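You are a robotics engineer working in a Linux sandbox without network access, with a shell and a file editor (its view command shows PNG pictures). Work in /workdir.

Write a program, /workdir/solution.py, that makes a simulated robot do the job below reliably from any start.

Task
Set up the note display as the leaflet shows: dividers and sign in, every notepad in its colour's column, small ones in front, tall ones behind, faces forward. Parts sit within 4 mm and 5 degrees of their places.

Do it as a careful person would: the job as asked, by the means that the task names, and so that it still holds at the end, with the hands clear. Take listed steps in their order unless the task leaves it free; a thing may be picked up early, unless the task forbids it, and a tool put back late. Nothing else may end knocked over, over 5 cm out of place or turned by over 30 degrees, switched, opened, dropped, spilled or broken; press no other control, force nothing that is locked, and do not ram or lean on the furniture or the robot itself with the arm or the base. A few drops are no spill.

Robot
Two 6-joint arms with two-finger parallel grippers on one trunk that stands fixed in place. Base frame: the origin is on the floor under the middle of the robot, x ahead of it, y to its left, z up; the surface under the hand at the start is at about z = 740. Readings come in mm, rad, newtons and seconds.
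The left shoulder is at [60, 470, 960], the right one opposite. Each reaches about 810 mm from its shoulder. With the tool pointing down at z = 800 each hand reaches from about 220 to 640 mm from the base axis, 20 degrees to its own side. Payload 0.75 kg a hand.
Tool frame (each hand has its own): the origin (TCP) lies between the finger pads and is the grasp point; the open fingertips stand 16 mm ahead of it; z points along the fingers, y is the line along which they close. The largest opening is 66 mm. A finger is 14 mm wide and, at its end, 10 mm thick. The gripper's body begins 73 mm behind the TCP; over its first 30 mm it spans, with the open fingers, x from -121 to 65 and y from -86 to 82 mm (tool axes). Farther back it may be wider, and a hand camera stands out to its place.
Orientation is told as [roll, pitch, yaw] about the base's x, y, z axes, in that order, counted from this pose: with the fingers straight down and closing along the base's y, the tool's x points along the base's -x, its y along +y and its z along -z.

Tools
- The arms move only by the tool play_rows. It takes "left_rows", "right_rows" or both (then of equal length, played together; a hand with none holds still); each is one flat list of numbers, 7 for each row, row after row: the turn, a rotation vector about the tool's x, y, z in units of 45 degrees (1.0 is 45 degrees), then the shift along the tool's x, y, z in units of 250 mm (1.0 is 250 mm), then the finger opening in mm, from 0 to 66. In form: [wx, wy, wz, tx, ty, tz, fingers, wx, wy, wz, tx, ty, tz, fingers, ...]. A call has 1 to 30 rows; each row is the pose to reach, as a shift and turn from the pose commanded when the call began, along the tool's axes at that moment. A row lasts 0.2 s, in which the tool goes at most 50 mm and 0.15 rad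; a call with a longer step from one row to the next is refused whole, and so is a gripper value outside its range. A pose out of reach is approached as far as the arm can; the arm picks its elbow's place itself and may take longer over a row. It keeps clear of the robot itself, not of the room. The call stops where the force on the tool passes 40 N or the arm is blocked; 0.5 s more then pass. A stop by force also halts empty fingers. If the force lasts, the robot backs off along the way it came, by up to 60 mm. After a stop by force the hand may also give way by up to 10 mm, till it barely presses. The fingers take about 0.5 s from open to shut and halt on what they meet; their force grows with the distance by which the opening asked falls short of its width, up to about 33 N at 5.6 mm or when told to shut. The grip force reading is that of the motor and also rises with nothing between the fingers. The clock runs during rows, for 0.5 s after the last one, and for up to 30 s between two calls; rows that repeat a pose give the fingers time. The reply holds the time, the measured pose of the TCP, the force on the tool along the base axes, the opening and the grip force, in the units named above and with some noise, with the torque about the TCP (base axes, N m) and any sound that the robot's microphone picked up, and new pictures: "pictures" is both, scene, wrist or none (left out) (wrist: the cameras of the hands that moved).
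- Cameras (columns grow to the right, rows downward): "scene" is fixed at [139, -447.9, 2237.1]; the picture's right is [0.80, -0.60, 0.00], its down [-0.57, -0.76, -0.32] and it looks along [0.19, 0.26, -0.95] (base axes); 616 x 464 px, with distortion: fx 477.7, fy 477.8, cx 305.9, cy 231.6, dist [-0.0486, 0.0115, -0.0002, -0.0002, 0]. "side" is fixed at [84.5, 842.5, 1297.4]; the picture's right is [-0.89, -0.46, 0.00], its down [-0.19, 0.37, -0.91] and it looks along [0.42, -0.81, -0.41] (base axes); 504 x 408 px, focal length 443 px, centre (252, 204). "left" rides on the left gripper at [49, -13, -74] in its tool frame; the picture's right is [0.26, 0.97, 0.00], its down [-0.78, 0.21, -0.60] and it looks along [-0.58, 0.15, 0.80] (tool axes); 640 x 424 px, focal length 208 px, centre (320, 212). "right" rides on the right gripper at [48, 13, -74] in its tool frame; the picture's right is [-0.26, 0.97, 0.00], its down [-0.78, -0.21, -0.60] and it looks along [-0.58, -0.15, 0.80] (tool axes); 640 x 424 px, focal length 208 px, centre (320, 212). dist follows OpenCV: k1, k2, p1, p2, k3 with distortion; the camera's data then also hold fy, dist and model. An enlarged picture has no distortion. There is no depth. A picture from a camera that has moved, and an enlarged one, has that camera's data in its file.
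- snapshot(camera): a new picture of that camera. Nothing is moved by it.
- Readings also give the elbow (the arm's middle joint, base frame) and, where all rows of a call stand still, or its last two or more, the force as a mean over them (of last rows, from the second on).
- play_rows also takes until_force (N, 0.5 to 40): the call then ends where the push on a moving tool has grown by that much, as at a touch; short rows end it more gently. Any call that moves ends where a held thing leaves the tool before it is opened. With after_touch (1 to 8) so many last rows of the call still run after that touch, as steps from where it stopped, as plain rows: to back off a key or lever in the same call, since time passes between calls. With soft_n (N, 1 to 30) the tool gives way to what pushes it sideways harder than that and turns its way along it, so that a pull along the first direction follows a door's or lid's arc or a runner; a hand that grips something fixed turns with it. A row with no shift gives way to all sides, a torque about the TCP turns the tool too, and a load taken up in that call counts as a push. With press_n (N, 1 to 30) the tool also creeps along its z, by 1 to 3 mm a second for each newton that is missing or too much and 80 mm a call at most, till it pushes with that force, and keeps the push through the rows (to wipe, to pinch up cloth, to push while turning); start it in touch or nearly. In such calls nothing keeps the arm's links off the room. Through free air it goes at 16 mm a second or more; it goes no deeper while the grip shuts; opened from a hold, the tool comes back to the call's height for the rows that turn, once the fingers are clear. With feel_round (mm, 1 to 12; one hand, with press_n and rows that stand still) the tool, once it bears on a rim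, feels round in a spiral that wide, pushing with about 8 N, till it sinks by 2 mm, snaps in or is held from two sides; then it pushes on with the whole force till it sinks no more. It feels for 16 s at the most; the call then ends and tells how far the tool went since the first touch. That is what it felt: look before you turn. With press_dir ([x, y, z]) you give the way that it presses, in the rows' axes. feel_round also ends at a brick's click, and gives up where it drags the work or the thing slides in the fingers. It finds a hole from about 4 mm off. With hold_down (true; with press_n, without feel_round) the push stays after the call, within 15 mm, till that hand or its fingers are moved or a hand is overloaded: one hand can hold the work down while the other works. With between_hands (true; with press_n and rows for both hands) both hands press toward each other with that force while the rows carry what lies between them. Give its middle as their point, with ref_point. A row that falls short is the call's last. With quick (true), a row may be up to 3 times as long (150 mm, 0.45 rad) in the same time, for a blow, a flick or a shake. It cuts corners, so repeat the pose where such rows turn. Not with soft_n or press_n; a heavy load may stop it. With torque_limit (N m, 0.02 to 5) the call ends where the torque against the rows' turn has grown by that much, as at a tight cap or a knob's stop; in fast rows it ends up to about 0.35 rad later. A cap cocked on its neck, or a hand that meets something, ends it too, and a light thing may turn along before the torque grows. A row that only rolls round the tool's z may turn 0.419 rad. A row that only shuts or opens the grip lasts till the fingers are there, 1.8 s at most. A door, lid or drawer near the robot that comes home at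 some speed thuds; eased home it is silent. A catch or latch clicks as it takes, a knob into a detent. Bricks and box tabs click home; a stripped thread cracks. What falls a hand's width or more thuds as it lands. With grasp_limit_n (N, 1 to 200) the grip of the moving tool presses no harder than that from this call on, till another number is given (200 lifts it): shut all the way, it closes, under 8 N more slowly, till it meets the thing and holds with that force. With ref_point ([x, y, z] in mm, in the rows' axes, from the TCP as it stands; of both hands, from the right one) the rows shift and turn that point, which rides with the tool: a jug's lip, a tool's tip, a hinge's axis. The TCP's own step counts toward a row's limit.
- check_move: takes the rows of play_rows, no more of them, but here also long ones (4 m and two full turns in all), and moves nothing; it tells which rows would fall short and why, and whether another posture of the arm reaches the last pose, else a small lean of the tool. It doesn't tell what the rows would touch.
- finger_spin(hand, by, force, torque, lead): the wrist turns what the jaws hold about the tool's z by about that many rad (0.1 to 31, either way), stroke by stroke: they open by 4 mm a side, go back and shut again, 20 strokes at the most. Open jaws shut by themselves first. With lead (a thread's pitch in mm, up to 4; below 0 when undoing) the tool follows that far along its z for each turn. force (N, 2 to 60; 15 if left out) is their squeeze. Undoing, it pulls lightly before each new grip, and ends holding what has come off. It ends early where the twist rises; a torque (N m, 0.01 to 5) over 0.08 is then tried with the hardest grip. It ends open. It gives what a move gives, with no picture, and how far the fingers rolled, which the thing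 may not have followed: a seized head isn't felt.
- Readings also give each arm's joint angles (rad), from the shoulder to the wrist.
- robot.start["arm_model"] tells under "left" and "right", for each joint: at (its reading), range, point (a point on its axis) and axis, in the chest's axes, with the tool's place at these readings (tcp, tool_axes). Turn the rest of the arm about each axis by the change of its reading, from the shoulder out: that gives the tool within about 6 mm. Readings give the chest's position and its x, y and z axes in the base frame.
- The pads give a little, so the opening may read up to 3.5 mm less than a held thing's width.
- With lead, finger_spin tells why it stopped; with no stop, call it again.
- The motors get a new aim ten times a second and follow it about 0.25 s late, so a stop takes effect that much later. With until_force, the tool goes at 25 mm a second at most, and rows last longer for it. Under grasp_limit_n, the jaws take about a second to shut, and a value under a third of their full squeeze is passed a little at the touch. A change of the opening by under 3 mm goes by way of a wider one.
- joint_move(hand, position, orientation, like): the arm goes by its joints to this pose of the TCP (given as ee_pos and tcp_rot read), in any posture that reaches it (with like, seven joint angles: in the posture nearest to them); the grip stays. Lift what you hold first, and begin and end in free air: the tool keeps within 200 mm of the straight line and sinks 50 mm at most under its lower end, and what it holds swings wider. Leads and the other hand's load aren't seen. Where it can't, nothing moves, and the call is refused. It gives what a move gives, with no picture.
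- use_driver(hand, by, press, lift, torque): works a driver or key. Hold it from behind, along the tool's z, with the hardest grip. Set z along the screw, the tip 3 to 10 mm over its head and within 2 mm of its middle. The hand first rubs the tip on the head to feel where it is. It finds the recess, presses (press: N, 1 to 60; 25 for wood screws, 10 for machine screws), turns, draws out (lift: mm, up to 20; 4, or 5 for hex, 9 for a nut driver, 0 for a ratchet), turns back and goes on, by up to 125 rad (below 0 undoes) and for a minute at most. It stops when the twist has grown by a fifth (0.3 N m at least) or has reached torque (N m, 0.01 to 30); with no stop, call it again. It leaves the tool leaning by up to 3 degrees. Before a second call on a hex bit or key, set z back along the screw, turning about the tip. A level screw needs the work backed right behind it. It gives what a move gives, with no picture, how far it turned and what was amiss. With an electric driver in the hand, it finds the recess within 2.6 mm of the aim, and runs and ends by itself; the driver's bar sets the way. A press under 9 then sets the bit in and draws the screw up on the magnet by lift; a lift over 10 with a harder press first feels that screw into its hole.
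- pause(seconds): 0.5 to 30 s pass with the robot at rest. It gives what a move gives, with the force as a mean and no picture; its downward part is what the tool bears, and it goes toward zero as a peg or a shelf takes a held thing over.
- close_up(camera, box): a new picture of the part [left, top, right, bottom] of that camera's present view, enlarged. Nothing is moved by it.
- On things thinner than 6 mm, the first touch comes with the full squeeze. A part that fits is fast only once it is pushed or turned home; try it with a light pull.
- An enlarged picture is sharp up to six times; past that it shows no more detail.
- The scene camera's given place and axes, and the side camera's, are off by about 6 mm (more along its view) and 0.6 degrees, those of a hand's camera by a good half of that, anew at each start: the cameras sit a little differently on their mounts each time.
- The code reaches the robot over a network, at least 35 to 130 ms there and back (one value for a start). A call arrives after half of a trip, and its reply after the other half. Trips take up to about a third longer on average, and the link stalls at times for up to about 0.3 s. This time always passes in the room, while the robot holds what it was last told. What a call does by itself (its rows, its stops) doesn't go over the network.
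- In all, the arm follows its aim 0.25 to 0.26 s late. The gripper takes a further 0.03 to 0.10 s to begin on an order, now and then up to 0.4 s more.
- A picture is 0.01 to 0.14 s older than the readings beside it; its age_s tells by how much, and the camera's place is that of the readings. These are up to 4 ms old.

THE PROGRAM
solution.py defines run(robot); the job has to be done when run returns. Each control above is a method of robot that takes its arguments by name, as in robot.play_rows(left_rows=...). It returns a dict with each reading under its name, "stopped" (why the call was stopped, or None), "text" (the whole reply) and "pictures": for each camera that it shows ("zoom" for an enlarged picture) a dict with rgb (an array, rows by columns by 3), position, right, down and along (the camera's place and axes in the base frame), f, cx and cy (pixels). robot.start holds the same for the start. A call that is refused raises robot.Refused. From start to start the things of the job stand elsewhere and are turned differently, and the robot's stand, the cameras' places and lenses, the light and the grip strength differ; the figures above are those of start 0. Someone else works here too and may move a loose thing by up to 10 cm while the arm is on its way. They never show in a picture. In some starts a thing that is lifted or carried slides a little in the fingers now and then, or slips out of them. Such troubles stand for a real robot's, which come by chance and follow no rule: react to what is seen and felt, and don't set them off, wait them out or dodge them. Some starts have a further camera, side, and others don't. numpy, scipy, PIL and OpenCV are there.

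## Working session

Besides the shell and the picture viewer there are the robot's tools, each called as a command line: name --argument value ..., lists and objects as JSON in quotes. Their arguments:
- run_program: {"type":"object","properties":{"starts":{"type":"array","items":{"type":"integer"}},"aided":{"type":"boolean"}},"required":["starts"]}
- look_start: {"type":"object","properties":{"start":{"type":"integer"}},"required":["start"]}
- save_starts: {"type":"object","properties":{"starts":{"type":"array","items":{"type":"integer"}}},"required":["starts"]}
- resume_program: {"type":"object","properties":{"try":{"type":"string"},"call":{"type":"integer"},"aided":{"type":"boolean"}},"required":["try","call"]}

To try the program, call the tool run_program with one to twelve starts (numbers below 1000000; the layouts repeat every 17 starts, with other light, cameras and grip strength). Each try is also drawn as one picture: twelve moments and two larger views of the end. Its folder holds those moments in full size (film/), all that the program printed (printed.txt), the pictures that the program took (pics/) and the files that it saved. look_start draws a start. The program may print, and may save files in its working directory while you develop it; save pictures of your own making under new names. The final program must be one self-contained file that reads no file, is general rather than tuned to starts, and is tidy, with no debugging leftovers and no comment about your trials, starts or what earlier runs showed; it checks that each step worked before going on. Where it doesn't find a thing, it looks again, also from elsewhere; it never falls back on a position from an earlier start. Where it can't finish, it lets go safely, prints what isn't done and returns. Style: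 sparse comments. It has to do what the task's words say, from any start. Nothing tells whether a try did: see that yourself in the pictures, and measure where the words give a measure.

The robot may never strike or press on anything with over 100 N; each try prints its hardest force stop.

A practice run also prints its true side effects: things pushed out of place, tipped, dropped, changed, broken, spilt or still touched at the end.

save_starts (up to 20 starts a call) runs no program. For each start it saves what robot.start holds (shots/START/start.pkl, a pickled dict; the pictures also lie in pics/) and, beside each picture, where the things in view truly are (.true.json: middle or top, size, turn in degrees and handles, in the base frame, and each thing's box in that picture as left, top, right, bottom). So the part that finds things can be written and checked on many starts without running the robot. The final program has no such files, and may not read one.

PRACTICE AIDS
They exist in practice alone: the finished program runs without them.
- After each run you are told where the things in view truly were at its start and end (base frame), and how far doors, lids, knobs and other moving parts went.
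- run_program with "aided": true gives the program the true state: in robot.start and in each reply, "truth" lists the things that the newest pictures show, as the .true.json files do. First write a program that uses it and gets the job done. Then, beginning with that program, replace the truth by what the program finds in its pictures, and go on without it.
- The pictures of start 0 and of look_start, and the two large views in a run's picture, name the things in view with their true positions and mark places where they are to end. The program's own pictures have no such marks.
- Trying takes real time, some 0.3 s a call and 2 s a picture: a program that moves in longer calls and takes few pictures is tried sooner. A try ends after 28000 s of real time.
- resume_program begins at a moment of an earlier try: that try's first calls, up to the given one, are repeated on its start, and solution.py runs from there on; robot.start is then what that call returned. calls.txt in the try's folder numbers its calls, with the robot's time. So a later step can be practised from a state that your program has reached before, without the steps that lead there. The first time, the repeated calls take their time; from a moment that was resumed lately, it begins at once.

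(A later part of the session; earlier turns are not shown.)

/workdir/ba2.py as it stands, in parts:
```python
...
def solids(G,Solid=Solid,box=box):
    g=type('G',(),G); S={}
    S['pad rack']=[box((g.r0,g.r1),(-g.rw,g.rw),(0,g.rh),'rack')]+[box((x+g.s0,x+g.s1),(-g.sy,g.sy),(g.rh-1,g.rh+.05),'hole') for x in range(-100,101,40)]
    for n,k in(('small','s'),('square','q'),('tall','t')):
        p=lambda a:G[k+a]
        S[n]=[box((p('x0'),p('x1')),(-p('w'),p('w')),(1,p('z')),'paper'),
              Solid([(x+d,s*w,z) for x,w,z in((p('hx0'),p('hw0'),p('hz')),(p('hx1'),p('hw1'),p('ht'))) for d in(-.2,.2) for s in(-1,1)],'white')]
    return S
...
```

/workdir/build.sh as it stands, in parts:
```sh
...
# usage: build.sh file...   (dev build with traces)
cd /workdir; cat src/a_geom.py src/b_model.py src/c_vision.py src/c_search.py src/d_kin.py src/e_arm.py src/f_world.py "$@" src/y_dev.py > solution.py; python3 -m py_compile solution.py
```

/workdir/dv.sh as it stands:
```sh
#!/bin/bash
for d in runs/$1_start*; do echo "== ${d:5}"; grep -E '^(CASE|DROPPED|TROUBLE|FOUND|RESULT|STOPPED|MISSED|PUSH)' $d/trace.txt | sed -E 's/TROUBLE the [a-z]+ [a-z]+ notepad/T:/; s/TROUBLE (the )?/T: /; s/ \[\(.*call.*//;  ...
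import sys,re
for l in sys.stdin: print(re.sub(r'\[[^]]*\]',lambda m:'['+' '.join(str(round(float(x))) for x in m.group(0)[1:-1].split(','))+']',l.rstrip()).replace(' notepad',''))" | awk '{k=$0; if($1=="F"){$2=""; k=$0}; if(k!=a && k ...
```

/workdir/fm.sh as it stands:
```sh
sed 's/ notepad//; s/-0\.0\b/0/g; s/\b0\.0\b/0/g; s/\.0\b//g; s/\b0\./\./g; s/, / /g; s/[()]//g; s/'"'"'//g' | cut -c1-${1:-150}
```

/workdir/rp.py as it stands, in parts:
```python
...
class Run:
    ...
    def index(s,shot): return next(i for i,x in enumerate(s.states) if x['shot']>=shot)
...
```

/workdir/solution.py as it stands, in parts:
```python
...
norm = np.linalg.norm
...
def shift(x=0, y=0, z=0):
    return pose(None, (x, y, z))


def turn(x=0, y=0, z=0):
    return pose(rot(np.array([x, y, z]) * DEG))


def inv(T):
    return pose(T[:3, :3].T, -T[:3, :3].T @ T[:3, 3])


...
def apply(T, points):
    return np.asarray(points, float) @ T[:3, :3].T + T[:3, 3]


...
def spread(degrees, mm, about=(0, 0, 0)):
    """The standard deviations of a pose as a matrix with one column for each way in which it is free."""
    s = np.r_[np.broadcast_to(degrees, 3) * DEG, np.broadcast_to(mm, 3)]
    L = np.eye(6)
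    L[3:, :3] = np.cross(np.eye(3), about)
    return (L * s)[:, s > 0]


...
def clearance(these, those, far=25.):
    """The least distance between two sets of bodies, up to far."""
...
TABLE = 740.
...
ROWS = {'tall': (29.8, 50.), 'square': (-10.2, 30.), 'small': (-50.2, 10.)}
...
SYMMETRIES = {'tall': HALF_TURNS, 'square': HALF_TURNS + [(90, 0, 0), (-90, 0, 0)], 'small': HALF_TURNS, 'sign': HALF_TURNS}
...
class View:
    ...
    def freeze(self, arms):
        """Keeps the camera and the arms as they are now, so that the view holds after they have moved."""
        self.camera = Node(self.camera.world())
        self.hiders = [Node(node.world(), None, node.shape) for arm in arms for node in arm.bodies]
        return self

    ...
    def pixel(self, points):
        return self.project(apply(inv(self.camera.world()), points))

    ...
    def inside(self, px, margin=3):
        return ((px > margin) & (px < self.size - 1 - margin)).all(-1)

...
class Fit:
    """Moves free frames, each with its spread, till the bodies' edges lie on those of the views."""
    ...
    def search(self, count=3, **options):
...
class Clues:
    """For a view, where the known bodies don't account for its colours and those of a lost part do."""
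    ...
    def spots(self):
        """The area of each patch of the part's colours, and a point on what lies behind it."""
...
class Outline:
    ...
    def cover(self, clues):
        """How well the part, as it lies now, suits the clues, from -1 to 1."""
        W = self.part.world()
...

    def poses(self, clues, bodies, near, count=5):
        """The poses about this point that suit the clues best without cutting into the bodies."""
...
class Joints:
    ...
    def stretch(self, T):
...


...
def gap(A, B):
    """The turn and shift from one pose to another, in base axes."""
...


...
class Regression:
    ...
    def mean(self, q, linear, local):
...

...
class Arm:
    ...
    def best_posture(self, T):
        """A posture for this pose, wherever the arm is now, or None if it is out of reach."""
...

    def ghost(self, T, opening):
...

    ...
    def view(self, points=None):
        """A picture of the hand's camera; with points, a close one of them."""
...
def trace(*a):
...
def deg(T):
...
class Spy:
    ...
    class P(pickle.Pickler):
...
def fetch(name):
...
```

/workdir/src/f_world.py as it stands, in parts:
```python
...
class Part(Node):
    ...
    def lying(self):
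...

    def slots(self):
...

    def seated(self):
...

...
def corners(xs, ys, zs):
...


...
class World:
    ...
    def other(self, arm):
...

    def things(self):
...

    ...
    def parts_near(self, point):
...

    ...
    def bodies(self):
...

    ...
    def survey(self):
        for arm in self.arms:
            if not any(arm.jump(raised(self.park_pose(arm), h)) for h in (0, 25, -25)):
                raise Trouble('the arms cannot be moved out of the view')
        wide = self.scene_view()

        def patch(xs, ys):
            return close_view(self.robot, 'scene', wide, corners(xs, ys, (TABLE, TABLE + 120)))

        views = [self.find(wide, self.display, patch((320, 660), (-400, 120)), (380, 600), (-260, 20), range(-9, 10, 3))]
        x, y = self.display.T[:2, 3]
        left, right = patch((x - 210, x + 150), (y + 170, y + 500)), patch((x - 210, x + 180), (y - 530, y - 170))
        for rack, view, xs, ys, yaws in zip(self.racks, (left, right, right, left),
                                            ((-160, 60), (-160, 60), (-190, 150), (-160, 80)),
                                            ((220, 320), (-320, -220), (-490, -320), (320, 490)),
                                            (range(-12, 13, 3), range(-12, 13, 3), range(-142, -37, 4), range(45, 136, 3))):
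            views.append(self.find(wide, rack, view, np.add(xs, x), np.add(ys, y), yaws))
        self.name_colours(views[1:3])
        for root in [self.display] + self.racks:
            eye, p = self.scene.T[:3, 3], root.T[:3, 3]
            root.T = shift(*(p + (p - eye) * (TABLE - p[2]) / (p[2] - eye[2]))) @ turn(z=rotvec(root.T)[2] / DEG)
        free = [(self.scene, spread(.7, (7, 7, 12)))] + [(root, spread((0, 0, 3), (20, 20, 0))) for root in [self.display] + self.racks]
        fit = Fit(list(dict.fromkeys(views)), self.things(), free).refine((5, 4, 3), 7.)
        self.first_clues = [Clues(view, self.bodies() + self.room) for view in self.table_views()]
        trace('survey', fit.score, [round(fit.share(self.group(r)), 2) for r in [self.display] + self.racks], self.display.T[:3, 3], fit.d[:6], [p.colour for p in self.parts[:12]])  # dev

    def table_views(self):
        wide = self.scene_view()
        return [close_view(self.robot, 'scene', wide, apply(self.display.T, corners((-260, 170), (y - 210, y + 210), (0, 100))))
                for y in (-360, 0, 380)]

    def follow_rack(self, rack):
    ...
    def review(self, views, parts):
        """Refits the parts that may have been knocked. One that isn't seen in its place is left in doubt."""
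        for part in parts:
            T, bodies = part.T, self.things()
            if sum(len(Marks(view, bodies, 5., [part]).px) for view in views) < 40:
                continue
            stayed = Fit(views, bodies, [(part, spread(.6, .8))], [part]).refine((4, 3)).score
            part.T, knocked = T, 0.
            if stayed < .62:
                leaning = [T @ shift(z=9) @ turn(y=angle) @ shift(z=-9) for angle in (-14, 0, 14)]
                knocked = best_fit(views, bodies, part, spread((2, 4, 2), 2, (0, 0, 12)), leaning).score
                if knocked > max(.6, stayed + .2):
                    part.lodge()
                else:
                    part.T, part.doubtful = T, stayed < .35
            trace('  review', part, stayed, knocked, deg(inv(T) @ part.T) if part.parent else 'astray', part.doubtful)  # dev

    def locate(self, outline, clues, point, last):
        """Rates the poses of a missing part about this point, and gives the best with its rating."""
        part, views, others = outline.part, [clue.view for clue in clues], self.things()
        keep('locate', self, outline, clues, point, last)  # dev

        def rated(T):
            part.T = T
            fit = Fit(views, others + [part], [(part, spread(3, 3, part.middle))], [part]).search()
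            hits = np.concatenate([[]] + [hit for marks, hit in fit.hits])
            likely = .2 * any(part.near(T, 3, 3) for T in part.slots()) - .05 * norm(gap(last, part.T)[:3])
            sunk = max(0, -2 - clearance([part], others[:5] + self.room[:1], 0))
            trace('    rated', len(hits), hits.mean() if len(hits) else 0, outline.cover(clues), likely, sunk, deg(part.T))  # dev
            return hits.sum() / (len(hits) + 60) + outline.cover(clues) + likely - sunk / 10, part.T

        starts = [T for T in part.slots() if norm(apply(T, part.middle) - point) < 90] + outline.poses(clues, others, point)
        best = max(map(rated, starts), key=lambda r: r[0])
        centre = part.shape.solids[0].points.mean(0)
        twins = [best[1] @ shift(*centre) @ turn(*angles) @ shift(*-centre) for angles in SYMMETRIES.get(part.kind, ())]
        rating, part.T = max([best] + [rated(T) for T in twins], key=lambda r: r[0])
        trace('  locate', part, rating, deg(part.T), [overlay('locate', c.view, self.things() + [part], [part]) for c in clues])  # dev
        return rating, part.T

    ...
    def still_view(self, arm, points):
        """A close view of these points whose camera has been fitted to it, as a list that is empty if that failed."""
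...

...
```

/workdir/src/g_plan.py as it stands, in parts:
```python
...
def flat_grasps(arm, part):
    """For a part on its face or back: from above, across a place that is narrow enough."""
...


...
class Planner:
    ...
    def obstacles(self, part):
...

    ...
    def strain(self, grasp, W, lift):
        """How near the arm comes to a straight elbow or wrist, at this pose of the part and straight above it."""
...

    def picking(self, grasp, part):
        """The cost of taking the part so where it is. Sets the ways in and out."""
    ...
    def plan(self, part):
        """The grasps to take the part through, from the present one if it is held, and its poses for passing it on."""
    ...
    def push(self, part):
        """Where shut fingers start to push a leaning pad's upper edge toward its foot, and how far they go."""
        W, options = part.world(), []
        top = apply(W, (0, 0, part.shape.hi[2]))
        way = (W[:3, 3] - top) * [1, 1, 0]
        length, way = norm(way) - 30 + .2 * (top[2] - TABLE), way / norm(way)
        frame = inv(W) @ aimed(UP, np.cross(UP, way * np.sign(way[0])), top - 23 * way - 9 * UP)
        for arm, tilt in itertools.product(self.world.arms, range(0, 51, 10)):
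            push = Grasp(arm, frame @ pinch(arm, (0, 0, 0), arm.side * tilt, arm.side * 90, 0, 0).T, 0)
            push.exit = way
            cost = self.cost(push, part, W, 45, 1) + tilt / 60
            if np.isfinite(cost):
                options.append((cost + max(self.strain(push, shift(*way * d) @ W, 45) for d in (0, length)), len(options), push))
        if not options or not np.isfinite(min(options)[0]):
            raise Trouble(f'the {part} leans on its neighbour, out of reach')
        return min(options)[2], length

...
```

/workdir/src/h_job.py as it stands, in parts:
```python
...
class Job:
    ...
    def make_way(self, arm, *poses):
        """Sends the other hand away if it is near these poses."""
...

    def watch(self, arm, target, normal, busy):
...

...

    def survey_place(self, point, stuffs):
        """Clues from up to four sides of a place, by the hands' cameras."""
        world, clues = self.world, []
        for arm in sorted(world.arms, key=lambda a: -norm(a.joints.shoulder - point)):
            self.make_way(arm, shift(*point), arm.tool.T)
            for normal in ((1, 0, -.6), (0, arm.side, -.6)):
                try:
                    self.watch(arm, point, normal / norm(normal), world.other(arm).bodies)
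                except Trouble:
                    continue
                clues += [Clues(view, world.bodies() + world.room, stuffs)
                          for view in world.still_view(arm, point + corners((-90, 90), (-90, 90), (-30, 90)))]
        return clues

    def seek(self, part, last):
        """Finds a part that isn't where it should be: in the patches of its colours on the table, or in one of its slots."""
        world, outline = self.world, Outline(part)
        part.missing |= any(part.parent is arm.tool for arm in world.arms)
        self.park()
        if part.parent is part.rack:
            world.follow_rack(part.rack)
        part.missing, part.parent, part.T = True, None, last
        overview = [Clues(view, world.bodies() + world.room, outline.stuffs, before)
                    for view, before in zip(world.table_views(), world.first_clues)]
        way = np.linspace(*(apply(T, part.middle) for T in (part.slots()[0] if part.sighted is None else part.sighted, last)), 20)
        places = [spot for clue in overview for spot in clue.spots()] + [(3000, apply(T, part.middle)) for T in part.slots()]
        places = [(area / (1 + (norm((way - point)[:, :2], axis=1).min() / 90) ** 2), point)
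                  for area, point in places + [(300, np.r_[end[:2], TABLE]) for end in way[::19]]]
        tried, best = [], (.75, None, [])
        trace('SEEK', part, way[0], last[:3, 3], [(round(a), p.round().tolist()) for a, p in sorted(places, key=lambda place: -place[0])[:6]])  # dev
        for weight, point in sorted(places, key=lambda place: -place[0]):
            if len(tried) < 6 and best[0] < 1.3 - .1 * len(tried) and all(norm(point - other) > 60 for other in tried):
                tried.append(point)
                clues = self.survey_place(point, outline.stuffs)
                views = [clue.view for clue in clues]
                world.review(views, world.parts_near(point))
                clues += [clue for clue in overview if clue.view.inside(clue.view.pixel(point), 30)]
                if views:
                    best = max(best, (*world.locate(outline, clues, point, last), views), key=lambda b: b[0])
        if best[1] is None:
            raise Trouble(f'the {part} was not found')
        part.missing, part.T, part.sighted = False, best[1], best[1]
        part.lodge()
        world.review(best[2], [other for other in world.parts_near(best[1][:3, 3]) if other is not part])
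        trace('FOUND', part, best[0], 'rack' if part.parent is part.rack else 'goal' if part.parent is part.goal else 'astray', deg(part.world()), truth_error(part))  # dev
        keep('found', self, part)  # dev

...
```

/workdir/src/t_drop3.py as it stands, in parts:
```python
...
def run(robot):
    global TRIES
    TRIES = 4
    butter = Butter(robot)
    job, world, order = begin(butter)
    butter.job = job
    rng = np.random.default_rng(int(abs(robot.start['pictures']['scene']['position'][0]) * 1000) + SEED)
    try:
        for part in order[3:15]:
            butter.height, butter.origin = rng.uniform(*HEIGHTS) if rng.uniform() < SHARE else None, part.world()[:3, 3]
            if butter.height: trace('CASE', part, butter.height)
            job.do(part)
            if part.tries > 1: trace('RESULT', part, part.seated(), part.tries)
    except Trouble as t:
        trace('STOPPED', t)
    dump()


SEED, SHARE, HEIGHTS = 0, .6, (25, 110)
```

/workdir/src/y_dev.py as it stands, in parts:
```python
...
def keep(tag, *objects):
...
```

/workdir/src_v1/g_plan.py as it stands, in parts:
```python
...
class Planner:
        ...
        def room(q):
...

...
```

```bash
cd /workdir && python3 - <<'E'
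def sub(f, a, b, n=1):
    s=open(f).read(); assert s.count(a)>=1, (f,a); open(f,'w').write(s.replace(a,b) if n==0 else s.replace(a,b,n))
f='src/f_world.py'
sub(f,"""            sunk = max(0, -2 - clearance([part], others[:5] + self.room[:1], 0))
            trace('    rated', len(hits), hits.mean() if len(hits) else 0, outline.cover(clues), likely, sunk, deg(part.T))  # dev
            return hits.sum() / (len(hits) + 60) + outline.cover(clues) + likely - sunk / 10, part.T
""","""            trace('    rated', len(hits), hits.mean() if len(hits) else 0, outline.cover(clues), likely, deg(part.T))  # dev
            return hits.sum() / (len(hits) + 60) + outline.cover(clues) + likely, part.T
""")
E
./build.sh src/g_plan.py src/h_job.py; grep -E '^(SEEK|  review|  locate)' runs/037_start1/trace.txt | ./fm.sh 120 | head -8; cat > lo.py <<'E'
import sys,time,numpy as np, solution as S
from solution import *
for name in sys.argv[1:]:
    world,outline,clues,point,last=S.fetch(name)
    part=outline.part
    views=[c.view for c in clues if c.view.hiders]
    t=time.process_time()
    for p in world.parts_near(point):
        if p.kind==part.kind and p.rack is part.rack:
            T=p.T
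            for a in (-14,0,14):
                p.T=T @ shift(z=9) @ turn(y=a) @ shift(z=-9)
                f=Fit(views,world.things(),[(p,spread((2,4,2),2,(0,0,12)))],[p]).search()
                print(p,a,round(f.score,2),deg(inv(p.home)@p.T).round(1))
            p.T=T
    print(time.process_time()-t)
E
python3 lo.py runs/037_start1/keep/01_locate.pkl;  python3 mont.py v/a.png 4 0.45 runs/037_start1/ov/02[6-9].jpg
```

```text
SEEK yellow tall [567.4 -378.3 862.1] [502.8 -.8 880] [2997 [565 -378 813] 2980 [511 -1 857] 2861 [538 -391 790] 1834 [5
  review green small .71 0 [0 0 0 0 0 0] False
  review pink square .76 0 [0 0 0 0 0 0] False
  review blue square .82 0 [0 0 0 0 0 0] False
  review green tall .28 .77 astray False
  review divider .81 0 [0 0 0 0 0 0] False
  locate yellow tall .39 [-2.5 -32.1 3.9 559.1 -385.3 780.6] [26 27 28 29 30]
  review green square .84 0 [0 0 0 0 0 0] False
green tall notepad -14 0.77 [   0.1  -11.     4.3  466.  -381.5  741.1]
green tall notepad 0 0.77 [   0.2  -11.     4.3  466.  -381.5  741.1]
green tall notepad 14 0.54 [  -0.3  -11.7    4.   467.8 -381.9  736.1]
1.3979385019999997
```

View /workdir/v/a.png

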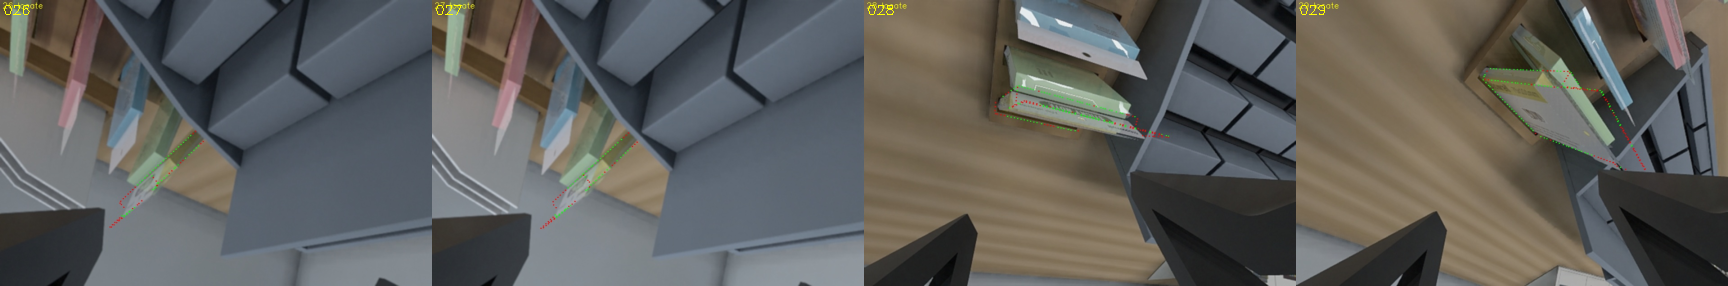

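```bash
cd /workdir && python3 - <<'E'
def sub(f, a, b, n=1):
    s=open(f).read(); assert s.count(a)>=1, (f,a); open(f,'w').write(s.replace(a,b) if n==0 else s.replace(a,b,n))
f='src/f_world.py'
sub(f,"self.first_clues = [Clues(view, self.bodies() + self.room) for view in self.table_views()]","self.first_clues = [self.clues(view) for view in self.table_views()]")
sub(f,"""corners((-260, 170), (y - 210, y + 210), (0, 100))))
                for y in (-360, 0, 380)]
""","""corners((-260, 170), (y - 210, y + 210), (0, 100)))).freeze(self.arms)
                for y in (-360, 0, 380)]

    def clues(self, view, stuffs=(), before=None):
        return Clues(view, self.things() + view.hiders + self.room, stuffs, before)
""")
sub(f,"for angle in (-14, 0, 14)]","for angle in (-11, 0, 11)]")
sub(f,"""        starts = [T for T in part.slots() if norm(apply(T, part.middle) - point) < 90] + outline.poses(clues, others, point)
        best = max(map(rated, starts), key=lambda r: r[0])
        centre = part.shape.solids[0].points.mean(0)
        twins = [best[1] @ shift(*centre) @ turn(*angles) @ shift(*-centre) for angles in SYMMETRIES.get(part.kind, ())]
        rating, part.T = max([best] + [rated(T) for T in twins], key=lambda r: r[0])
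""","""        slots = [T for T in part.slots() if norm(apply(T, part.middle) - point) < 90]
        found = [rated(T) for T in slots]
        if not any(rating > 1.35 for rating, T in found):
            found += [rated(T @ shift(z=13) @ turn(y=angle)) for T in slots for angle in (-32, 32) if part.kind in ROWS]
            found += [rated(T) for T in outline.poses(clues, others, point)]
            best, centre = max(found, key=lambda f: f[0]), part.shape.solids[0].points.mean(0)
            found += [rated(best[1] @ shift(*centre) @ turn(*angles) @ shift(*-centre))
                      for angles in SYMMETRIES.get(part.kind, ()) if best[0] > .5]
        rating, part.T = max(found, key=lambda f: f[0])
""")
f='src/h_job.py'
old=open(f).read()
a=old.index("    def survey_place("); b=old.index("    def seek(")
old=old[:a]+'''    def survey_place(self, point):
        """Views from up to four sides of a place, by the hands' cameras."""
        world, views = self.world, []
        for arm in sorted(world.arms, key=lambda a: -norm(a.joints.shoulder - point)):
            self.make_way(arm, shift(*point), arm.tool.T)
            for normal in ((1, 0, -.6), (0, arm.side, -.6)):
                try:
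                    self.watch(arm, point, normal / norm(normal), world.other(arm).bodies)
                except Trouble:
                    continue
                if all(norm(gap(view.camera.T, arm.camera.world())[3:]) > 25 for view in views):
                    views += world.still_view(arm, point + corners((-90, 90), (-90, 90), (-30, 90)))
        return views

'''+old[b:]
open(f,'w').write(old)
sub(f,"""        overview = [Clues(view, world.bodies() + world.room, outline.stuffs, before)
                    for view, before in zip(world.table_views(), world.first_clues)]
""","""        overview = list(zip(world.table_views(), world.first_clues))
""")
sub(f,"""        places = [spot for clue in overview for spot in clue.spots()] + [(3000, apply(T, part.middle)) for T in part.slots()]
""","""        places = [spot for view, before in overview for spot in world.clues(view, outline.stuffs, before).spots()]
        places += [(3000, apply(T, part.middle)) for T in part.slots()]
""")
sub(f,"""                clues = self.survey_place(point, outline.stuffs)
                views = [clue.view for clue in clues]
                world.review(views, world.parts_near(point))
                clues += [clue for clue in overview if clue.view.inside(clue.view.pixel(point), 30)]
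                if views:
""","""                views = self.survey_place(point)
                if views:
                    world.review(views, world.parts_near(point))
                    clues = [world.clues(view, outline.stuffs, before) for view, before in [(view, None) for view in views] + overview
                             if view.inside(view.pixel(point), 30)]
""")
sub('src/g_plan.py',"norm(way) - 30 + .2 * (top[2] - TABLE)","norm(way) - 29 + .15 * (top[2] - TABLE)")
E
./build.sh src/g_plan.py src/h_job.py; cat > lo.py <<'E'
import sys,time,numpy as np, solution as S
from solution import *
S.overlay=lambda *a,**k:0
S.trace=lambda *a:None
for name in sys.argv[1:]:
    s,k=name.split(':')
    world,outline,clues,point,last=S.fetch('runs/037_start%s/keep/%02d_locate.pkl'%(s,int(k)))
    t=time.process_time()
    new=[]
    for c in clues:
        if c.view.hiders: new.append(world.clues(c.view,outline.stuffs))
        else:
            b=next(b for b in world.first_clues if abs(b.view.centre-c.view.centre).max()<3)
            c.view.hiders=b.view.hiders
            new.append(world.clues(c.view,outline.stuffs,b))
    r,T=world.locate(outline,new,point,last)
    print(name,outline.part,point.round(),round(r,2),'cover',round(outline.cover(new),2),deg(T).round(),round(time.process_time()-t))
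E
python3 lo.py 1:1 1:2 1:13 1:39 1:46 5:22 5:34 5:52 5:53 8:1 8:21 8:23 8:39
```

```text
1:1 yellow tall notepad [ 565. -378.  813.] 0.76 cover 0.15 [   1.  -29.    4.  567. -380.  758.] 7
1:2 yellow tall notepad [511.  -1. 857.] 0.01 cover 0.0 [-11. 134. 111. 565. -88. 860.] 7
1:13 green tall notepad [ 542. -387.  762.] 0.89 cover 0.13 [   0.  -11.    4.  524. -381.  747.] 8
1:39 green square notepad [378. 125. 764.] 1.08 cover 0.45 [  5. -37.   1. 398. 121. 764.] 7
1:46 pink square notepad [ 433. -389.  797.] 0.87 cover 0.34 [   1.  -38.    4.  436. -388.  760.] 7
5:22 blue square notepad [ 382. -408.  766.] 1.23 cover 0.56 [   1.  -35.    2.  415. -401.  759.] 7
5:34 pink square notepad [ 370. -403.  797.] 1.44 cover 0.7 [  -0.   11.    2.  368. -403.  747.] 1
5:52 yellow small notepad [ 239. -408.  740.] 0.92 cover 0.69 [   2. -119.    1.  280. -406.  773.] 5
5:53 yellow small notepad [ 290. -406.  784.] 1.29 cover 0.76 [   2. -119.    1.  280. -407.  774.] 6
8:1 blue tall notepad [508. 185. 813.] 1.2 cover 0.47 [ -0.  -8.  -1. 509. 184. 747.] 8
8:21 pink square notepad [ 482. -339.  797.] 1.23 cover 0.55 [   2.  -41.   -5.  489. -327.  765.] 7
8:23 yellow small notepad [ 401. -331.  784.] 1.15 cover 0.43 [  -0.   -0.   -4.  397. -343.  764.] 6
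8:39 pink small notepad [331.  62. 740.] 0.92 cover 0.73 [  -5. -109.    9.  378.   60.  759.] 5
```

```bash
cd /workdir && python3 - <<'E'
def sub(f, a, b, n=1):
    s=open(f).read(); assert s.count(a)>=1, (f,a); open(f,'w').write(s.replace(a,b) if n==0 else s.replace(a,b,n))
f='src/f_world.py'
sub(f,"""            trace('    rated', len(hits), hits.mean() if len(hits) else 0, outline.cover(clues), likely, deg(part.T))  # dev
            return hits.sum() / (len(hits) + 60) + outline.cover(clues) + likely, part.T
""","""            cover = outline.cover(clues)
            trace('    rated', len(hits), hits.mean() if len(hits) else 0, cover, likely, deg(part.T))  # dev
            return hits.sum() / (len(hits) + 60) + cover - .3 * (cover < .06) + likely, part.T
""")
sub('src/h_job.py',"tried, best = [], (.75, None, [])","tried, best = [], (.65, None, [])")
E
./build.sh src/g_plan.py src/h_job.py; ls runs/037_start5/keep | grep found | tr '\n' ' '; cat > pl.py <<'E'
import sys,time,numpy as np, solution as S
from solution import *
S.trace=lambda *a:print(*a)
world,part=S.fetch(sys.argv[1]); P=Planner(world)
print(part,deg(part.world()).round(), part.lying())
for arm in world.arms:
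    for g in flat_grasps(arm,part):
        W=part.world(); T=W@g.T
        hand=arm.ghost(T,g.opening)
        print(arm.hand,T[:3,2].round(2),T[:3,0].round(1),'stretch',round(arm.joints.stretch(T)),'room',[ (round(clearance([h],P.obstacles(part),10),1)) for h in hand],'post',arm.best_posture(T) is not None, 'strain',P.strain(g,W,50),'pick',P.picking(g,part)) if arm.joints.stretch(T)<640 else 0
print(P.plan(part)[0] is not None)
E
python3 pl.py runs/037_start5/keep/54_found.pkl
```

```text
04_found.pkl 09_found.pkl 15_found.pkl 21_found.pkl 26_found.pkl 33_found.pkl 54_found.pkl 57_found.pkl 60_found.pkl 67_found.pkl 77_found.pkl yellow small notepad [   2. -119.    1.  280. -407.  774.] TrueTraceback (most recent call last):
  File "/workdir/pl.py", line 6, in <module>
    for arm in world.arms:
               ^^^^^^^^^^
AttributeError: 'Job' object has no attribute 'arms'
```

```bash
cd /workdir && sed -i 's/^world,part=S.fetch(sys.argv\[1\]); P=Planner(world)/job,part=S.fetch(sys.argv[1]); world=job.world; P=Planner(world)/' pl.py && python3 pl.py runs/037_start5/keep/54_found.pkl; cat src/d_kin.py | sed -n 1,100p
```

```text
yellow small notepad [   2. -119.    1.  280. -407.  774.] True
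right [ 0.48  0.02 -0.88] [ 0. -1.  0.] stretch 104 room [np.float64(-45.1), 10, np.float64(-41.8)] post True strain inf pick inf
right [ 0.48  0.02 -0.88] [-0.  1. -0.] stretch 104 room [np.float64(-45.1), np.float64(-41.8), 10] post True strain inf pick inf
right [ 0.45  0.33 -0.83] [ 0.2 -0.9 -0.3] stretch 103 room [np.float64(-51.8), np.float64(9.8), np.float64(-40.8)] post True strain inf pick inf
right [ 0.45  0.33 -0.83] [-0.2  0.9  0.3] stretch 103 room [np.float64(-52.9), np.float64(-41.1), np.float64(9.8)] post True strain inf pick inf
right [ 0.47 -0.29 -0.83] [-0.1 -1.   0.3] stretch 148 room [np.float64(-53.1), np.float64(9.8), np.float64(-42.7)] post True strain 0 pick inf
right [ 0.47 -0.29 -0.83] [ 0.1  1.  -0.3] stretch 148 room [np.float64(-51.8), np.float64(-42.7), np.float64(9.8)] post True strain 0 pick inf
right [ 0.48  0.02 -0.88] [ 0. -1.  0.] stretch 115 room [np.float64(-45.1), 10, np.float64(-41.8)] post True strain inf pick inf
right [ 0.48  0.02 -0.88] [-0.  1. -0.] stretch 115 room [np.float64(-45.1), np.float64(-42.7), 10] post True strain inf pick inf
right [ 0.45  0.33 -0.83] [ 0.2 -0.9 -0.3] stretch 99 room [np.float64(-51.8), np.float64(9.6), np.float64(-41.4)] post True strain inf pick inf
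right [ 0.45  0.33 -0.83] [-0.2  0.9  0.3] stretch 99 room [np.float64(-53.1), np.float64(-42.1), np.float64(9.6)] post True strain inf pick inf
right [ 0.47 -0.29 -0.83] [-0.1 -1.   0.3] stretch 167 room [np.float64(-53.1), np.float64(9.7), np.float64(-43.7)] post True strain 0 pick inf
right [ 0.47 -0.29 -0.83] [ 0.1  1.  -0.3] stretch 167 room [np.float64(-51.8), np.float64(-43.7), np.float64(9.7)] post True strain 0 pick inf
False

# ---------------------------------------------------------------- the arms' joints

DOWN = np.diag([-1., 1., -1.])
JOINTS = [0, 1, 3, 4, 5, 6]
FRICTION = np.array([3, 0, 0, 3, 4, 4]) / 1000
SAG = np.array([0, 47, 23, 70, 0, 0]) / 1000
MARGINS = np.array([[.1, -.1], [.1, -.1], [.4, -.1], [.1, -.1], [.1, -.1], [.1, -.1]])
SCATTER = np.array([1.2, 2, 2, 1.5, 1.5, 1.5]) / 1000


def tool_pose(reading, hand):
    return pose(Rotation.from_euler('xyz', reading[hand + '_tcp_rot']).as_matrix() @ DOWN, reading[hand + '_ee_pos'])


def nearest_turn(M):
    u, _, v = np.linalg.svd(M)
    return u @ v


def camera_pose(picture):
    return pose(nearest_turn(np.array([picture[k] for k in ('right', 'down', 'along')]).T), picture['position'])


class Joints:
    def __init__(self, start, hand):
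        model, self.side = start['arm_model'][hand], 1 if hand == 'right' else -1
        self.at, self.range, self.axis, point = (np.array(model[k], float)[JOINTS] for k in ('at', 'range', 'axis', 'point'))
        chest = pose(nearest_turn(np.array(start['chest axes']).T), start['chest position'])
        self.point = apply(chest, point)
        self.axis = self.axis @ chest[:3, :3].T / norm(self.axis, axis=1, keepdims=True)
        self.tool = chest @ pose(nearest_turn(np.array(model['tool_axes']).T), model['tcp'])
        self.shoulder = self.point[1]
        self.wrist = apply(inv(self.tool), self.point[4])
        self.upper, self.fore = np.diff(self.chain(np.zeros(6))[2][[1, 2, 4]], axis=0)

    def chain(self, q):
        R, p, axes, points = np.eye(3), np.zeros(3), [], []
        for angle, axis, point in zip(q - self.at, self.axis, self.point):
            axes.append(R @ axis)
            points.append(R @ point + p)
            R = R @ rot(axis * angle)
            p = points[-1] - R @ point
        return pose(R, p) @ self.tool, np.array(axes), np.array(points)

    def forward(self, q):
        """The tool's pose, and its turn and shift (base axes) for each joint."""
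        T, axes, points = self.chain(q)
        return T, np.c_[axes, np.cross(axes, T[:3, 3] - points)].T

    def links(self, q):
        """The frames of the upper arm and the forearm."""
        T, axes, points = self.chain(q)
        return [aimed(points[b] - points[a], axes[1], points[a]) for a, b in ((1, 2), (2, 4))]

    def guess(self, T):
        """The posture for this pose, in closed form, with the elbow up and the forearm least twisted."""
        out, a, b = apply(T, self.wrist) - self.shoulder, norm(self.upper), norm(self.fore)
        d, crook = min(norm(out), a + b - 1), np.arctan2(self.upper[0], self.upper[2])
        heading, bend = np.arctan2(out[1], out[0]), np.arccos((d * d - a * a - b * b) / (2 * a * b))
        lean = np.arctan2(norm(out[:2]), out[2]) - np.arctan2(b * np.sin(bend), a + b * np.cos(bend))
        R = (rot(heading * UP) @ rot([0, lean + bend, 0])).T @ T[:3, :3]
        k = -1 if R[0, 2] < -.2 * abs(R[1, 2]) else 1
        return np.array([self.side * heading, lean - crook, bend + crook, self.side * np.arctan2(k * R[1, 2], k * R[0, 2]),
                         k * np.arccos(np.clip(R[2, 2], -1, 1)), self.side * np.arctan2(k * R[2, 1], -k * R[2, 0])])

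    def solve(self, T, q):
        for _ in range(40):
            now, J = self.forward(q)
            miss = gap(now, T)
            if norm(miss * WEIGHTS) < .003:
                break
            J = J * WEIGHTS[:, None]
            step = np.linalg.solve(J.T @ J + 4 * np.eye(6), J.T @ (miss * WEIGHTS))
            q = q + step / max(1, np.abs(step).max() / .3)
        return q

    def displaced(self, q, by):
        """This posture with the wrist shifted, as far as the arm reaches, and the wrist's joints left as they are."""
        T = self.forward(q)[0]
        return self.limited(np.r_[(q + self.guess(shift(*by) @ T) - self.guess(T))[:3], q[3:]])

    def limited(self, q):
        return np.clip(q, *(self.range + MARGINS).T)

    def stretch(self, T):
        return norm(apply(T, self.wrist) - self.shoulder)


WEIGHTS = np.array([200, 200, 200, 1, 1, 1.])


def gap(A, B):
    """The turn and shift from one pose to another, in base axes."""
    return np.r_[rotvec(B[:3, :3] @ A[:3, :3].T), B[:3, 3] - A[:3, 3]]


def moved(T, by):
    return pose(rot(by[:3]) @ T[:3, :3], T[:3, 3] + by[3:])
```

```bash
cd /workdir && mkdir -p keep37 && cp runs/037_start5/keep/{54_found,26_found}.pkl keep37/ && rm -rf runs/037_start*/keep runs/037_start*/pics runs/036_start*/pics && python3 - <<'E'
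def sub(f, a, b, n=1):
    s=open(f).read(); assert s.count(a)>=1, (f,a); open(f,'w').write(s.replace(a,b) if n==0 else s.replace(a,b,n))
sub('src/f_world.py',"        keep('locate', self, outline, clues, point, last)  # dev\n","")
f='src/t_drop3.py'
sub(f,"for part in order[3:15]:","rack = world.racks[rng.integers(2)]\n        for part in [p for p in order[3:15] if p.rack is rack]:")
sub(f,"            if part.tries > 1: trace('RESULT', part, part.seated(), part.tries)\n","            if part.tries > 1: trace('RESULT', part, part.seated(), part.tries)\n            if part.missing or not part.seated() and part.world()[2, 2] > .4: break\n")
sub(f,"0, .6, (25, 110)","1, .9, (30, 100)")
sub(f,"TRIES = 4","TRIES = 3")
E
./build.sh src/g_plan.py src/h_job.py src/t_base.py src/t_drop3.py
```

```text
(no output)
```

run_program --starts '[2,3,6,7]' --aided true

```text
start 2: the program ran to its end; ended at 683 s after 556 calls; force stops 0; side effects: none; picture: runs/038_start2/film.png
truly, at the start (base frame, mm): small bagged notepad middle [374.0, 72.0, 784.0], turned -89.0 degrees; small bagged notepad middle [414.0, 73.0, 784.0], turned -89.0 degrees; square bagged notepad middle [454.0, 74.0, 796.0], turned -89.0 degrees; square bagged notepad middle [494.0, 75.0, 796.0], turned -89.0 degrees; tall bagged notepad middle [534.0, 76.0, 812.0], turned -89.0 degrees; tall bagged notepad middle [574.0, 77.0, 812.0], turned -89.0 degrees; small bagged notepad middle [382.0, -445.0, 784.0], turned -90.0 degrees; small bagged notepad middle [422.0, -445.0, 784.0], turned -90.0 degrees; square bagged notepad middle [462.0, -445.0, 796.0], turned -90.0 degrees; square bagged notepad middle [502.0, -445.0, 796.0], turned -90.0 degrees; tall bagged notepad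 middle [542.0, -444.0, 812.0], turned -90.0 degrees; tall bagged notepad middle [582.0, -444.0, 812.0], turned -90.0 degrees; display divider middle [348.0, -553.0, 805.0], turned -81.0 degrees; display divider middle [352.0, -582.0, 805.0], turned -81.0 degrees; display divider middle [357.0, -612.0, 805.0], turned -81.0 degrees; header sign middle [464.0, 225.0, 788.0], turned -27.0 degrees
truly, at the end (base frame, mm): small bagged notepad middle [426.0, -321.0, 788.0], turned -90.0 degrees; small bagged notepad middle [426.0, -147.0, 788.0], turned -90.0 degrees; square bagged notepad middle [466.0, -234.0, 820.0], turned -90.0 degrees; square bagged notepad middle [466.0, -58.0, 820.0], turned -89.0 degrees; tall bagged notepad middle [506.0, -148.0, 856.0], turned -90.0 degrees; tall bagged notepad middle [504.0, -323.0, 856.0], turned -90.0 degrees; small bagged notepad middle [382.0, -445.0, 784.0], turned -90.0 degrees; small bagged notepad middle [422.0, -445.0, 784.0], turned -90.0 degrees; square bagged notepad middle [462.0, -445.0, 796.0], turned -90.0 degrees; square bagged notepad middle [502.0, -445.0, 796.0], turned -90.0 degrees; tall bagged notepad middle [542.0, -444.0, 812.0], turned -90.0 degrees; tall bagged notepad middle [582.0, -444.0, 812.0], turned -90.0 degrees; display divider middle [348.0, -553.0, 805.0], turned -81.0 degrees; display divider middle [352.0, -582.0, 805.0], turned -81.0 degrees; display divider middle [357.0, -612.0, 805.0], turned -81.0 degrees; header sign middle [464.0, 225.0, 788.0], turned -27.0 degrees

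start 3: the program ran to its end; ended at 726 s after 635 calls; force stops 0; side effects: none; picture: runs/038_start3/film.png
truly, at the start (base frame, mm): small bagged notepad middle [396.0, 186.0, 784.0], turned -96.0 degrees; small bagged notepad middle [436.0, 181.0, 784.0], turned -96.0 degrees; square bagged notepad middle [475.0, 177.0, 796.0], turned -96.0 degrees; square bagged notepad middle [515.0, 172.0, 796.0], turned -96.0 degrees; tall bagged notepad middle [555.0, 168.0, 812.0], turned -96.0 degrees; tall bagged notepad middle [595.0, 163.0, 812.0], turned -96.0 degrees; small bagged notepad middle [379.0, -353.0, 784.0], turned -90.0 degrees; small bagged notepad middle [419.0, -353.0, 784.0], turned -90.0 degrees; square bagged notepad middle [459.0, -353.0, 796.0], turned -90.0 degrees; square bagged notepad middle [499.0, -352.0, 796.0], turned -90.0 degrees; tall bagged notepad middle [539.0, -352.0, 812.0], turned -90.0 degrees; tall bagged notepad middle [579.0, -352.0, 812.0], turned -90.0 degrees; display divider middle [581.0, -489.0, 805.0], turned -125.0 degrees; display divider middle [564.0, -514.0, 805.0], turned -125.0 degrees; display divider middle [546.0, -538.0, 805.0], turned -125.0 degrees; header sign middle [490.0, 284.0, 788.0], turned -3.0 degrees
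truly, at the end (base frame, mm): small bagged notepad middle [396.0, 186.0, 784.0], turned -96.0 degrees; small bagged notepad middle [436.0, 181.0, 784.0], turned -96.0 degrees; square bagged notepad middle [475.0, 177.0, 796.0], turned -96.0 degrees; square bagged notepad middle [515.0, 172.0, 796.0], turned -96.0 degrees; tall bagged notepad middle [555.0, 168.0, 812.0], turned -96.0 degrees; tall bagged notepad middle [595.0, 163.0, 812.0], turned -96.0 degrees; small bagged notepad middle [476.0, 41.0, 788.0], turned -90.0 degrees; small bagged notepad middle [476.0, -133.0, 788.0], turned -90.0 degrees; square bagged notepad middle [516.0, -221.0, 820.0], turned -90.0 degrees; square bagged notepad middle [515.0, -47.0, 820.0], turned -90.0 degrees; tall bagged notepad middle [555.0, -132.0, 856.0], turned -90.0 degrees; tall bagged notepad middle [554.0, 42.0, 856.0], turned -90.0 degrees; display divider middle [581.0, -489.0, 805.0], turned -125.0 degrees; display divider middle [564.0, -514.0, 805.0], turned -125.0 degrees; display divider middle [546.0, -538.0, 805.0], turned -125.0 degrees; header sign middle [490.0, 284.0, 788.0], turned -3.0 degrees

start 6: the program ran to its end; ended at 744 s after 701 calls; force stops 0; side effects: none; picture: runs/038_start6/film.png
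truly, at the start (base frame, mm): small bagged notepad middle [385.0, 159.0, 784.0], turned -85.0 degrees; small bagged notepad middle [425.0, 162.0, 784.0], turned -85.0 degrees; square bagged notepad middle [464.0, 166.0, 796.0], turned -85.0 degrees; square bagged notepad middle [504.0, 169.0, 796.0], turned -85.0 degrees; tall bagged notepad middle [544.0, 172.0, 812.0], turned -85.0 degrees; tall bagged notepad middle [584.0, 176.0, 812.0], turned -85.0 degrees; small bagged notepad middle [363.0, -338.0, 784.0], turned -89.0 degrees; small bagged notepad middle [403.0, -338.0, 784.0], turned -89.0 degrees; square bagged notepad middle [443.0, -337.0, 796.0], turned -89.0 degrees; square bagged notepad middle [483.0, -337.0, 796.0], turned -89.0 degrees; tall bagged notepad middle [523.0, -336.0, 812.0], turned -89.0 degrees; tall bagged notepad middle [563.0, -335.0, 812.0], turned -89.0 degrees; display divider middle [602.0, -476.0, 805.0], turned -101.0 degrees; display divider middle [597.0, -505.0, 805.0], turned -101.0 degrees; display divider middle [591.0, -535.0, 805.0], turned -101.0 degrees; header sign middle [511.0, 326.0, 788.0], turned 7.0 degrees
truly, at the end (base frame, mm): small bagged notepad middle [385.0, 159.0, 784.0], turned -85.0 degrees; small bagged notepad middle [425.0, 162.0, 784.0], turned -85.0 degrees; square bagged notepad middle [464.0, 166.0, 796.0], turned -85.0 degrees; square bagged notepad middle [504.0, 169.0, 796.0], turned -85.0 degrees; tall bagged notepad middle [544.0, 172.0, 812.0], turned -85.0 degrees; tall bagged notepad middle [584.0, 176.0, 812.0], turned -85.0 degrees; small bagged notepad middle [476.0, 41.0, 788.0], turned -90.0 degrees; small bagged notepad middle [476.0, -134.0, 788.0], turned -90.0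 degrees; square bagged notepad middle [514.0, -223.0, 820.0], turned -90.0 degrees; square bagged notepad middle [516.0, -46.0, 820.0], turned -90.0 degrees; tall bagged notepad middle [554.0, -135.0, 856.0], turned -90.0 degrees; tall bagged notepad middle [555.0, 42.0, 856.0], turned -90.0 degrees; display divider middle [602.0, -476.0, 805.0], turned -101.0 degrees; display divider middle [597.0, -505.0, 805.0], turned -101.0 degrees; display divider middle [591.0, -535.0, 805.0], turned -101.0 degrees; header sign middle [511.0, 326.0, 788.0], turned 7.0 degrees

start 7: the program ran to its end; ended at 209 s after 181 calls; force stops 0; side effects: none; picture: runs/038_start7/film.png
truly, at the start (base frame, mm): small bagged notepad middle [306.0, 172.0, 784.0], turned -95.0 degrees; small bagged notepad middle [346.0, 169.0, 784.0], turned -95.0 degrees; square bagged notepad middle [386.0, 166.0, 796.0], turned -95.0 degrees; square bagged notepad middle [426.0, 163.0, 796.0], turned -95.0 degrees; tall bagged notepad middle [466.0, 159.0, 812.0], turned -95.0 degrees; tall bagged notepad middle [506.0, 156.0, 812.0], turned -95.0 degrees; small bagged notepad middle [370.0, -348.0, 784.0], turned -87.0 degrees; small bagged notepad middle [410.0, -346.0, 784.0], turned -87.0 degrees; square bagged notepad middle [449.0, -344.0, 796.0], turned -87.0 degrees; square bagged notepad middle [489.0, -342.0, 796.0], turned -87.0 degrees; tall bagged notepad middle [529.0, -341.0, 812.0], turned -87.0 degrees; tall bagged notepad middle [569.0, -339.0, 812.0], turned -87.0 degrees; display divider middle [385.0, -450.0, 805.0], turned -84.0 degrees; display divider middle [388.0, -479.0, 805.0], turned -84.0 degrees; display divider middle [391.0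, -509.0, 805.0], turned -84.0 degrees; header sign middle [394.0, 318.0, 788.0], turned 12.0 degrees
truly, at the end (base frame, mm): small bagged notepad middle [306.0, 172.0, 784.0], turned -95.0 degrees; small bagged notepad middle [346.0, 169.0, 784.0], turned -95.0 degrees; square bagged notepad middle [386.0, 166.0, 796.0], turned -95.0 degrees; square bagged notepad middle [426.0, 163.0, 796.0], turned -95.0 degrees; tall bagged notepad middle [454.0, -45.0, 856.0], turned -90.0 degrees; tall bagged notepad middle [293.0, 32.0, 806.0], turned -90.0 degrees; small bagged notepad middle [370.0, -348.0, 784.0], turned -87.0 degrees; small bagged notepad middle [410.0, -346.0, 784.0], turned -87.0 degrees; square bagged notepad middle [449.0, -344.0, 796.0], turned -87.0 degrees; square bagged notepad middle [489.0, -342.0, 796.0], turned -87.0 degrees; tall bagged notepad middle [529.0, -341.0, 812.0], turned -87.0 degrees; tall bagged notepad middle [569.0, -339.0, 812.0], turned -87.0 degrees; display divider middle [385.0, -450.0, 805.0], turned -84.0 degrees; display divider middle [388.0, -479.0, 805.0], turned -84.0 degrees; display divider middle [391.0, -509.0, 805.0], turned -84.0 degrees; header sign middle [394.0, 318.0, 788.0], turned 12.0 degrees
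```

```bash
cd /workdir; ./dv.sh 038
```

```text
== 038_start2

 blue tall 34.18;D[2 -8 36];T: has slid;= True 2;
 pink tall 53.78;D[4 -1 56];T: has slid;= True 2;
 green square 44.96;D[5 -4 46];F  rack [0 0 1 452 76 746];= True 2;
 blue small 38.11;D[6 9 45];
 pink small 44.38;D[7 7 45];T: has slid;= True 2;
== 038_start3

 yellow tall 43.72;D[7 -1 46];T: has slid;= True 2;
 green tall 56.75;D[6 0 60];F  rack [0 0 0 546 -352 746];= True 2;
 pink square 73.21;D[5 0 82];F  rack [0 0 2 466 -353 746];= True 2;
 yellow small 81.87;D[10 2 91];F  [0 -118 0 375 -353 773];= True 2;
 green small 43.86;D[8 2 48];T: has slid;= True 2;
== 038_start6

 yellow tall 57.96;D[4 2 60];F  rack [0 0 1 565 -330 746];= True 2;
 green tall 99.94;D[4 -1 104];F  rack [0 0 1 525 -332 746];= True 2;
 blue square 57.54;D[4 0 58];F  rack [0 0 2 485 -333 746];= True 2;
 pink square 81.84;D[5 -1 99];F  rack [0 0 2 447 -335 746];= True 2;
 yellow small 54.56;D[6 3 54];F  rack [0 0 2 366 -336 746];= True 2;
== 038_start7

 pink tall 68.33;D[4 -4 70];T: is not seen in the hand;T: has slid;= False 3;
```

```bash
cd /workdir && awk '/^CASE pink tall/{c=1} c' runs/038_start7/trace.txt | grep -vE '^  (route|post|arrived|settled|clear)' | ./fm.sh 150 | head -50
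```

```text
CASE pink tall 68.33
PLAN pink tall 5.05 |l tilt -60 lean 0 roll 1 th 9.3 at [0 8 85] |r tilt 40 lean 0 roll -1 th .5 at [5 -10 110] [0 1.5] [321 -60.8 877.4]
  look left .72 [-.1 -.1 -.1 0 -.3 .7] [.79 [-.2 -.1 .1 -.3 -.1 0] T[-3.9 .9 .2]] 22
CLOSED pink tall 9.9 23.3 [.1 .2 -.1 .7 0 .1]
  look left .74 [.1 0 0 -.2 .2 -.2] [.8 [0 -.5 -.1 .5 -.2 .1] T[-2.9 .9 .5]] 23
DROPPED pink tall [4.4 -3.6 69.6]
  look left .73 [0 0 -.1 .1 -.4 .5] [.5 [-.1 1.8 1.3 -3.5 -.3 .2] T?] 24
  look right .76 [.5 .3 .1 .4 -3.6 .7] [] 25
  look left .79 [0 .2 -.1 2 -.4 -.1] [.54 [1.4 2.8 1.3 -6.2 .2 -4.9] T?] 26
  look right .77 [-.2 -.3 .3 -1.1 1.2 -.7] [.37 [1.4 2.8 1.3 -6.2 .2 -4.9] T?] 27
  look left .8 [0 0 0 .3 0 .2] [.51 [-.2 2.9 1.2 -6 -5.6 -8.6] T?] 28
  look right .78 [0 0 0 -.2 .5 .1] [.36 [-.2 2.9 1.2 -6 -5.6 -8.6] T?] 29
  look left .79 [0 0 0 .4 0 .1] [.55 [-10 2.7 4.2 -4 -18.3 -2.5] T?] 30
  look right .78 [0 -.1 0 .2 -.1 0] [.42 [-10 2.7 4.2 -4 -18.3 -2.5] T?] 31
TROUBLE the pink tall is not seen in the hand [22.2 0 .1 65.2] [323.3 -57 875.9] call 127
  look right .77 [.5 .2 .5 1.6 -4.5 -.5] [] 32
  look left .81 [-.3 -.3 .1 -2 1.3 -4.9] [.56 [1.4 2.7 1 -6.1 .3 -1.2] T?] 33
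  look right .74 [0 0 .1 -1 .5 .3] [.25 [1.4 2.7 1 -6.1 .3 -1.2] T?] 34
  look left .81 [0 0 0 -.3 .1 -.4] [.6 [1.2 2.2 .6 -6 .3 -3.4] T?] 35
  look right .75 [0 0 0 -.4 .3 -.1] [.26 [1.2 2.2 .6 -6 .3 -3.4] T?] 36
  look left .81 [0 -.1 0 -.3 .6 -.3] [.6 [12.5 1.4 .4 -5.9 22.3 -16.7] T?] 37
  look right .77 [0 -.1 0 .1 .2 -.3] [.37 [12.5 1.4 .4 -5.9 22.3 -16.7] T?] 38
TROUBLE the pink tall is not seen in the hand [22.2 0 0 65.2] [317 41.5 971.8] call 143
  look right .72 [.4 .6 -.2 1.1 -.9 .7] [] 39
  look left .81 [.1 -.2 0 1.6 -.1 -.1] [.42 [-.8 3.3 1.1 -6.4 -.1 .1] T?] 40
  look right .71 [-.1 -.2 -.1 0 -.2 -.7] [.44 [-.8 3.3 1.1 -6.4 -.1 .1] T?] 41
  look left .81 [0 0 0 0 -.1 -.1] [.58 [-.3 1.8 .4 -5.9 -.1 -1] T?] 42
  look right .71 [0 0 0 -.2 .2 -.1] [.45 [-.3 1.8 .4 -5.9 -.1 -1] T?] 43
  look left .82 [0 0 0 0 0 0] [.59 [-.1 1.2 .3 -5.8 .1 -9.3] T?] 44
  look right .74 [0 0 0 -.4 .2 0] [.53 [-.1 1.2 .3 -5.8 .1 -9.3] T?] 45
PLAN pink tall 4.37 |l tilt -60 lean 0 roll 1 th .3 at [4 8 93] |r tilt 40 lean 0 roll -1 th .5 at [5 -20 110] [0 1.5] [319.1 -55.9 873]
  look right .77 [.3 .3 -.1 .1 -.1 .5] [] 46
  look left .79 [-.3 -.3 .3 -4.3 2.1 0] [.6 [0 -.2 0 .1 .1 .4] T?] 47
  look right .76 [-.2 -.1 0 .1 -.2 -.1] [.28 [0 -.2 0 .1 .1 .4] T?] 48
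  look left .79 [0 0 -.1 -.3 .2 .1] [.64 [.1 -1 -.2 1.1 .3 -28.4] T[-.7 -.9 7.1]] 49
  look right .79 [-.1 -.1 0 0 0 -.2] [.56 [.1 -1 -.2 1.1 .3 -28.4] T[-.7 -.9 7.1]] 50
  look left .79 [0 0 0 -.1 0 .1] [.63 [.2 -1 -.2 1.1 .4 -28.2] T[-.7 -.9 7.3]] 51
  look right .79 [0 0 0 -.3 .5 0] [.51 [.2 -1 -.2 1.1 .4 -28.2] T[-.7 -.9 7.3]] 52
INHAND 22.2 [.3 -.2 -1 -24.2 1.5 -14.2]
TROUBLE the pink tall has slid in the fingers [22.2 0 .1 65.2] [323.2 -56.5 846.1] call 175
clock 208.9 cpu 33.82 call 181
RESULT pink tall False 3
```

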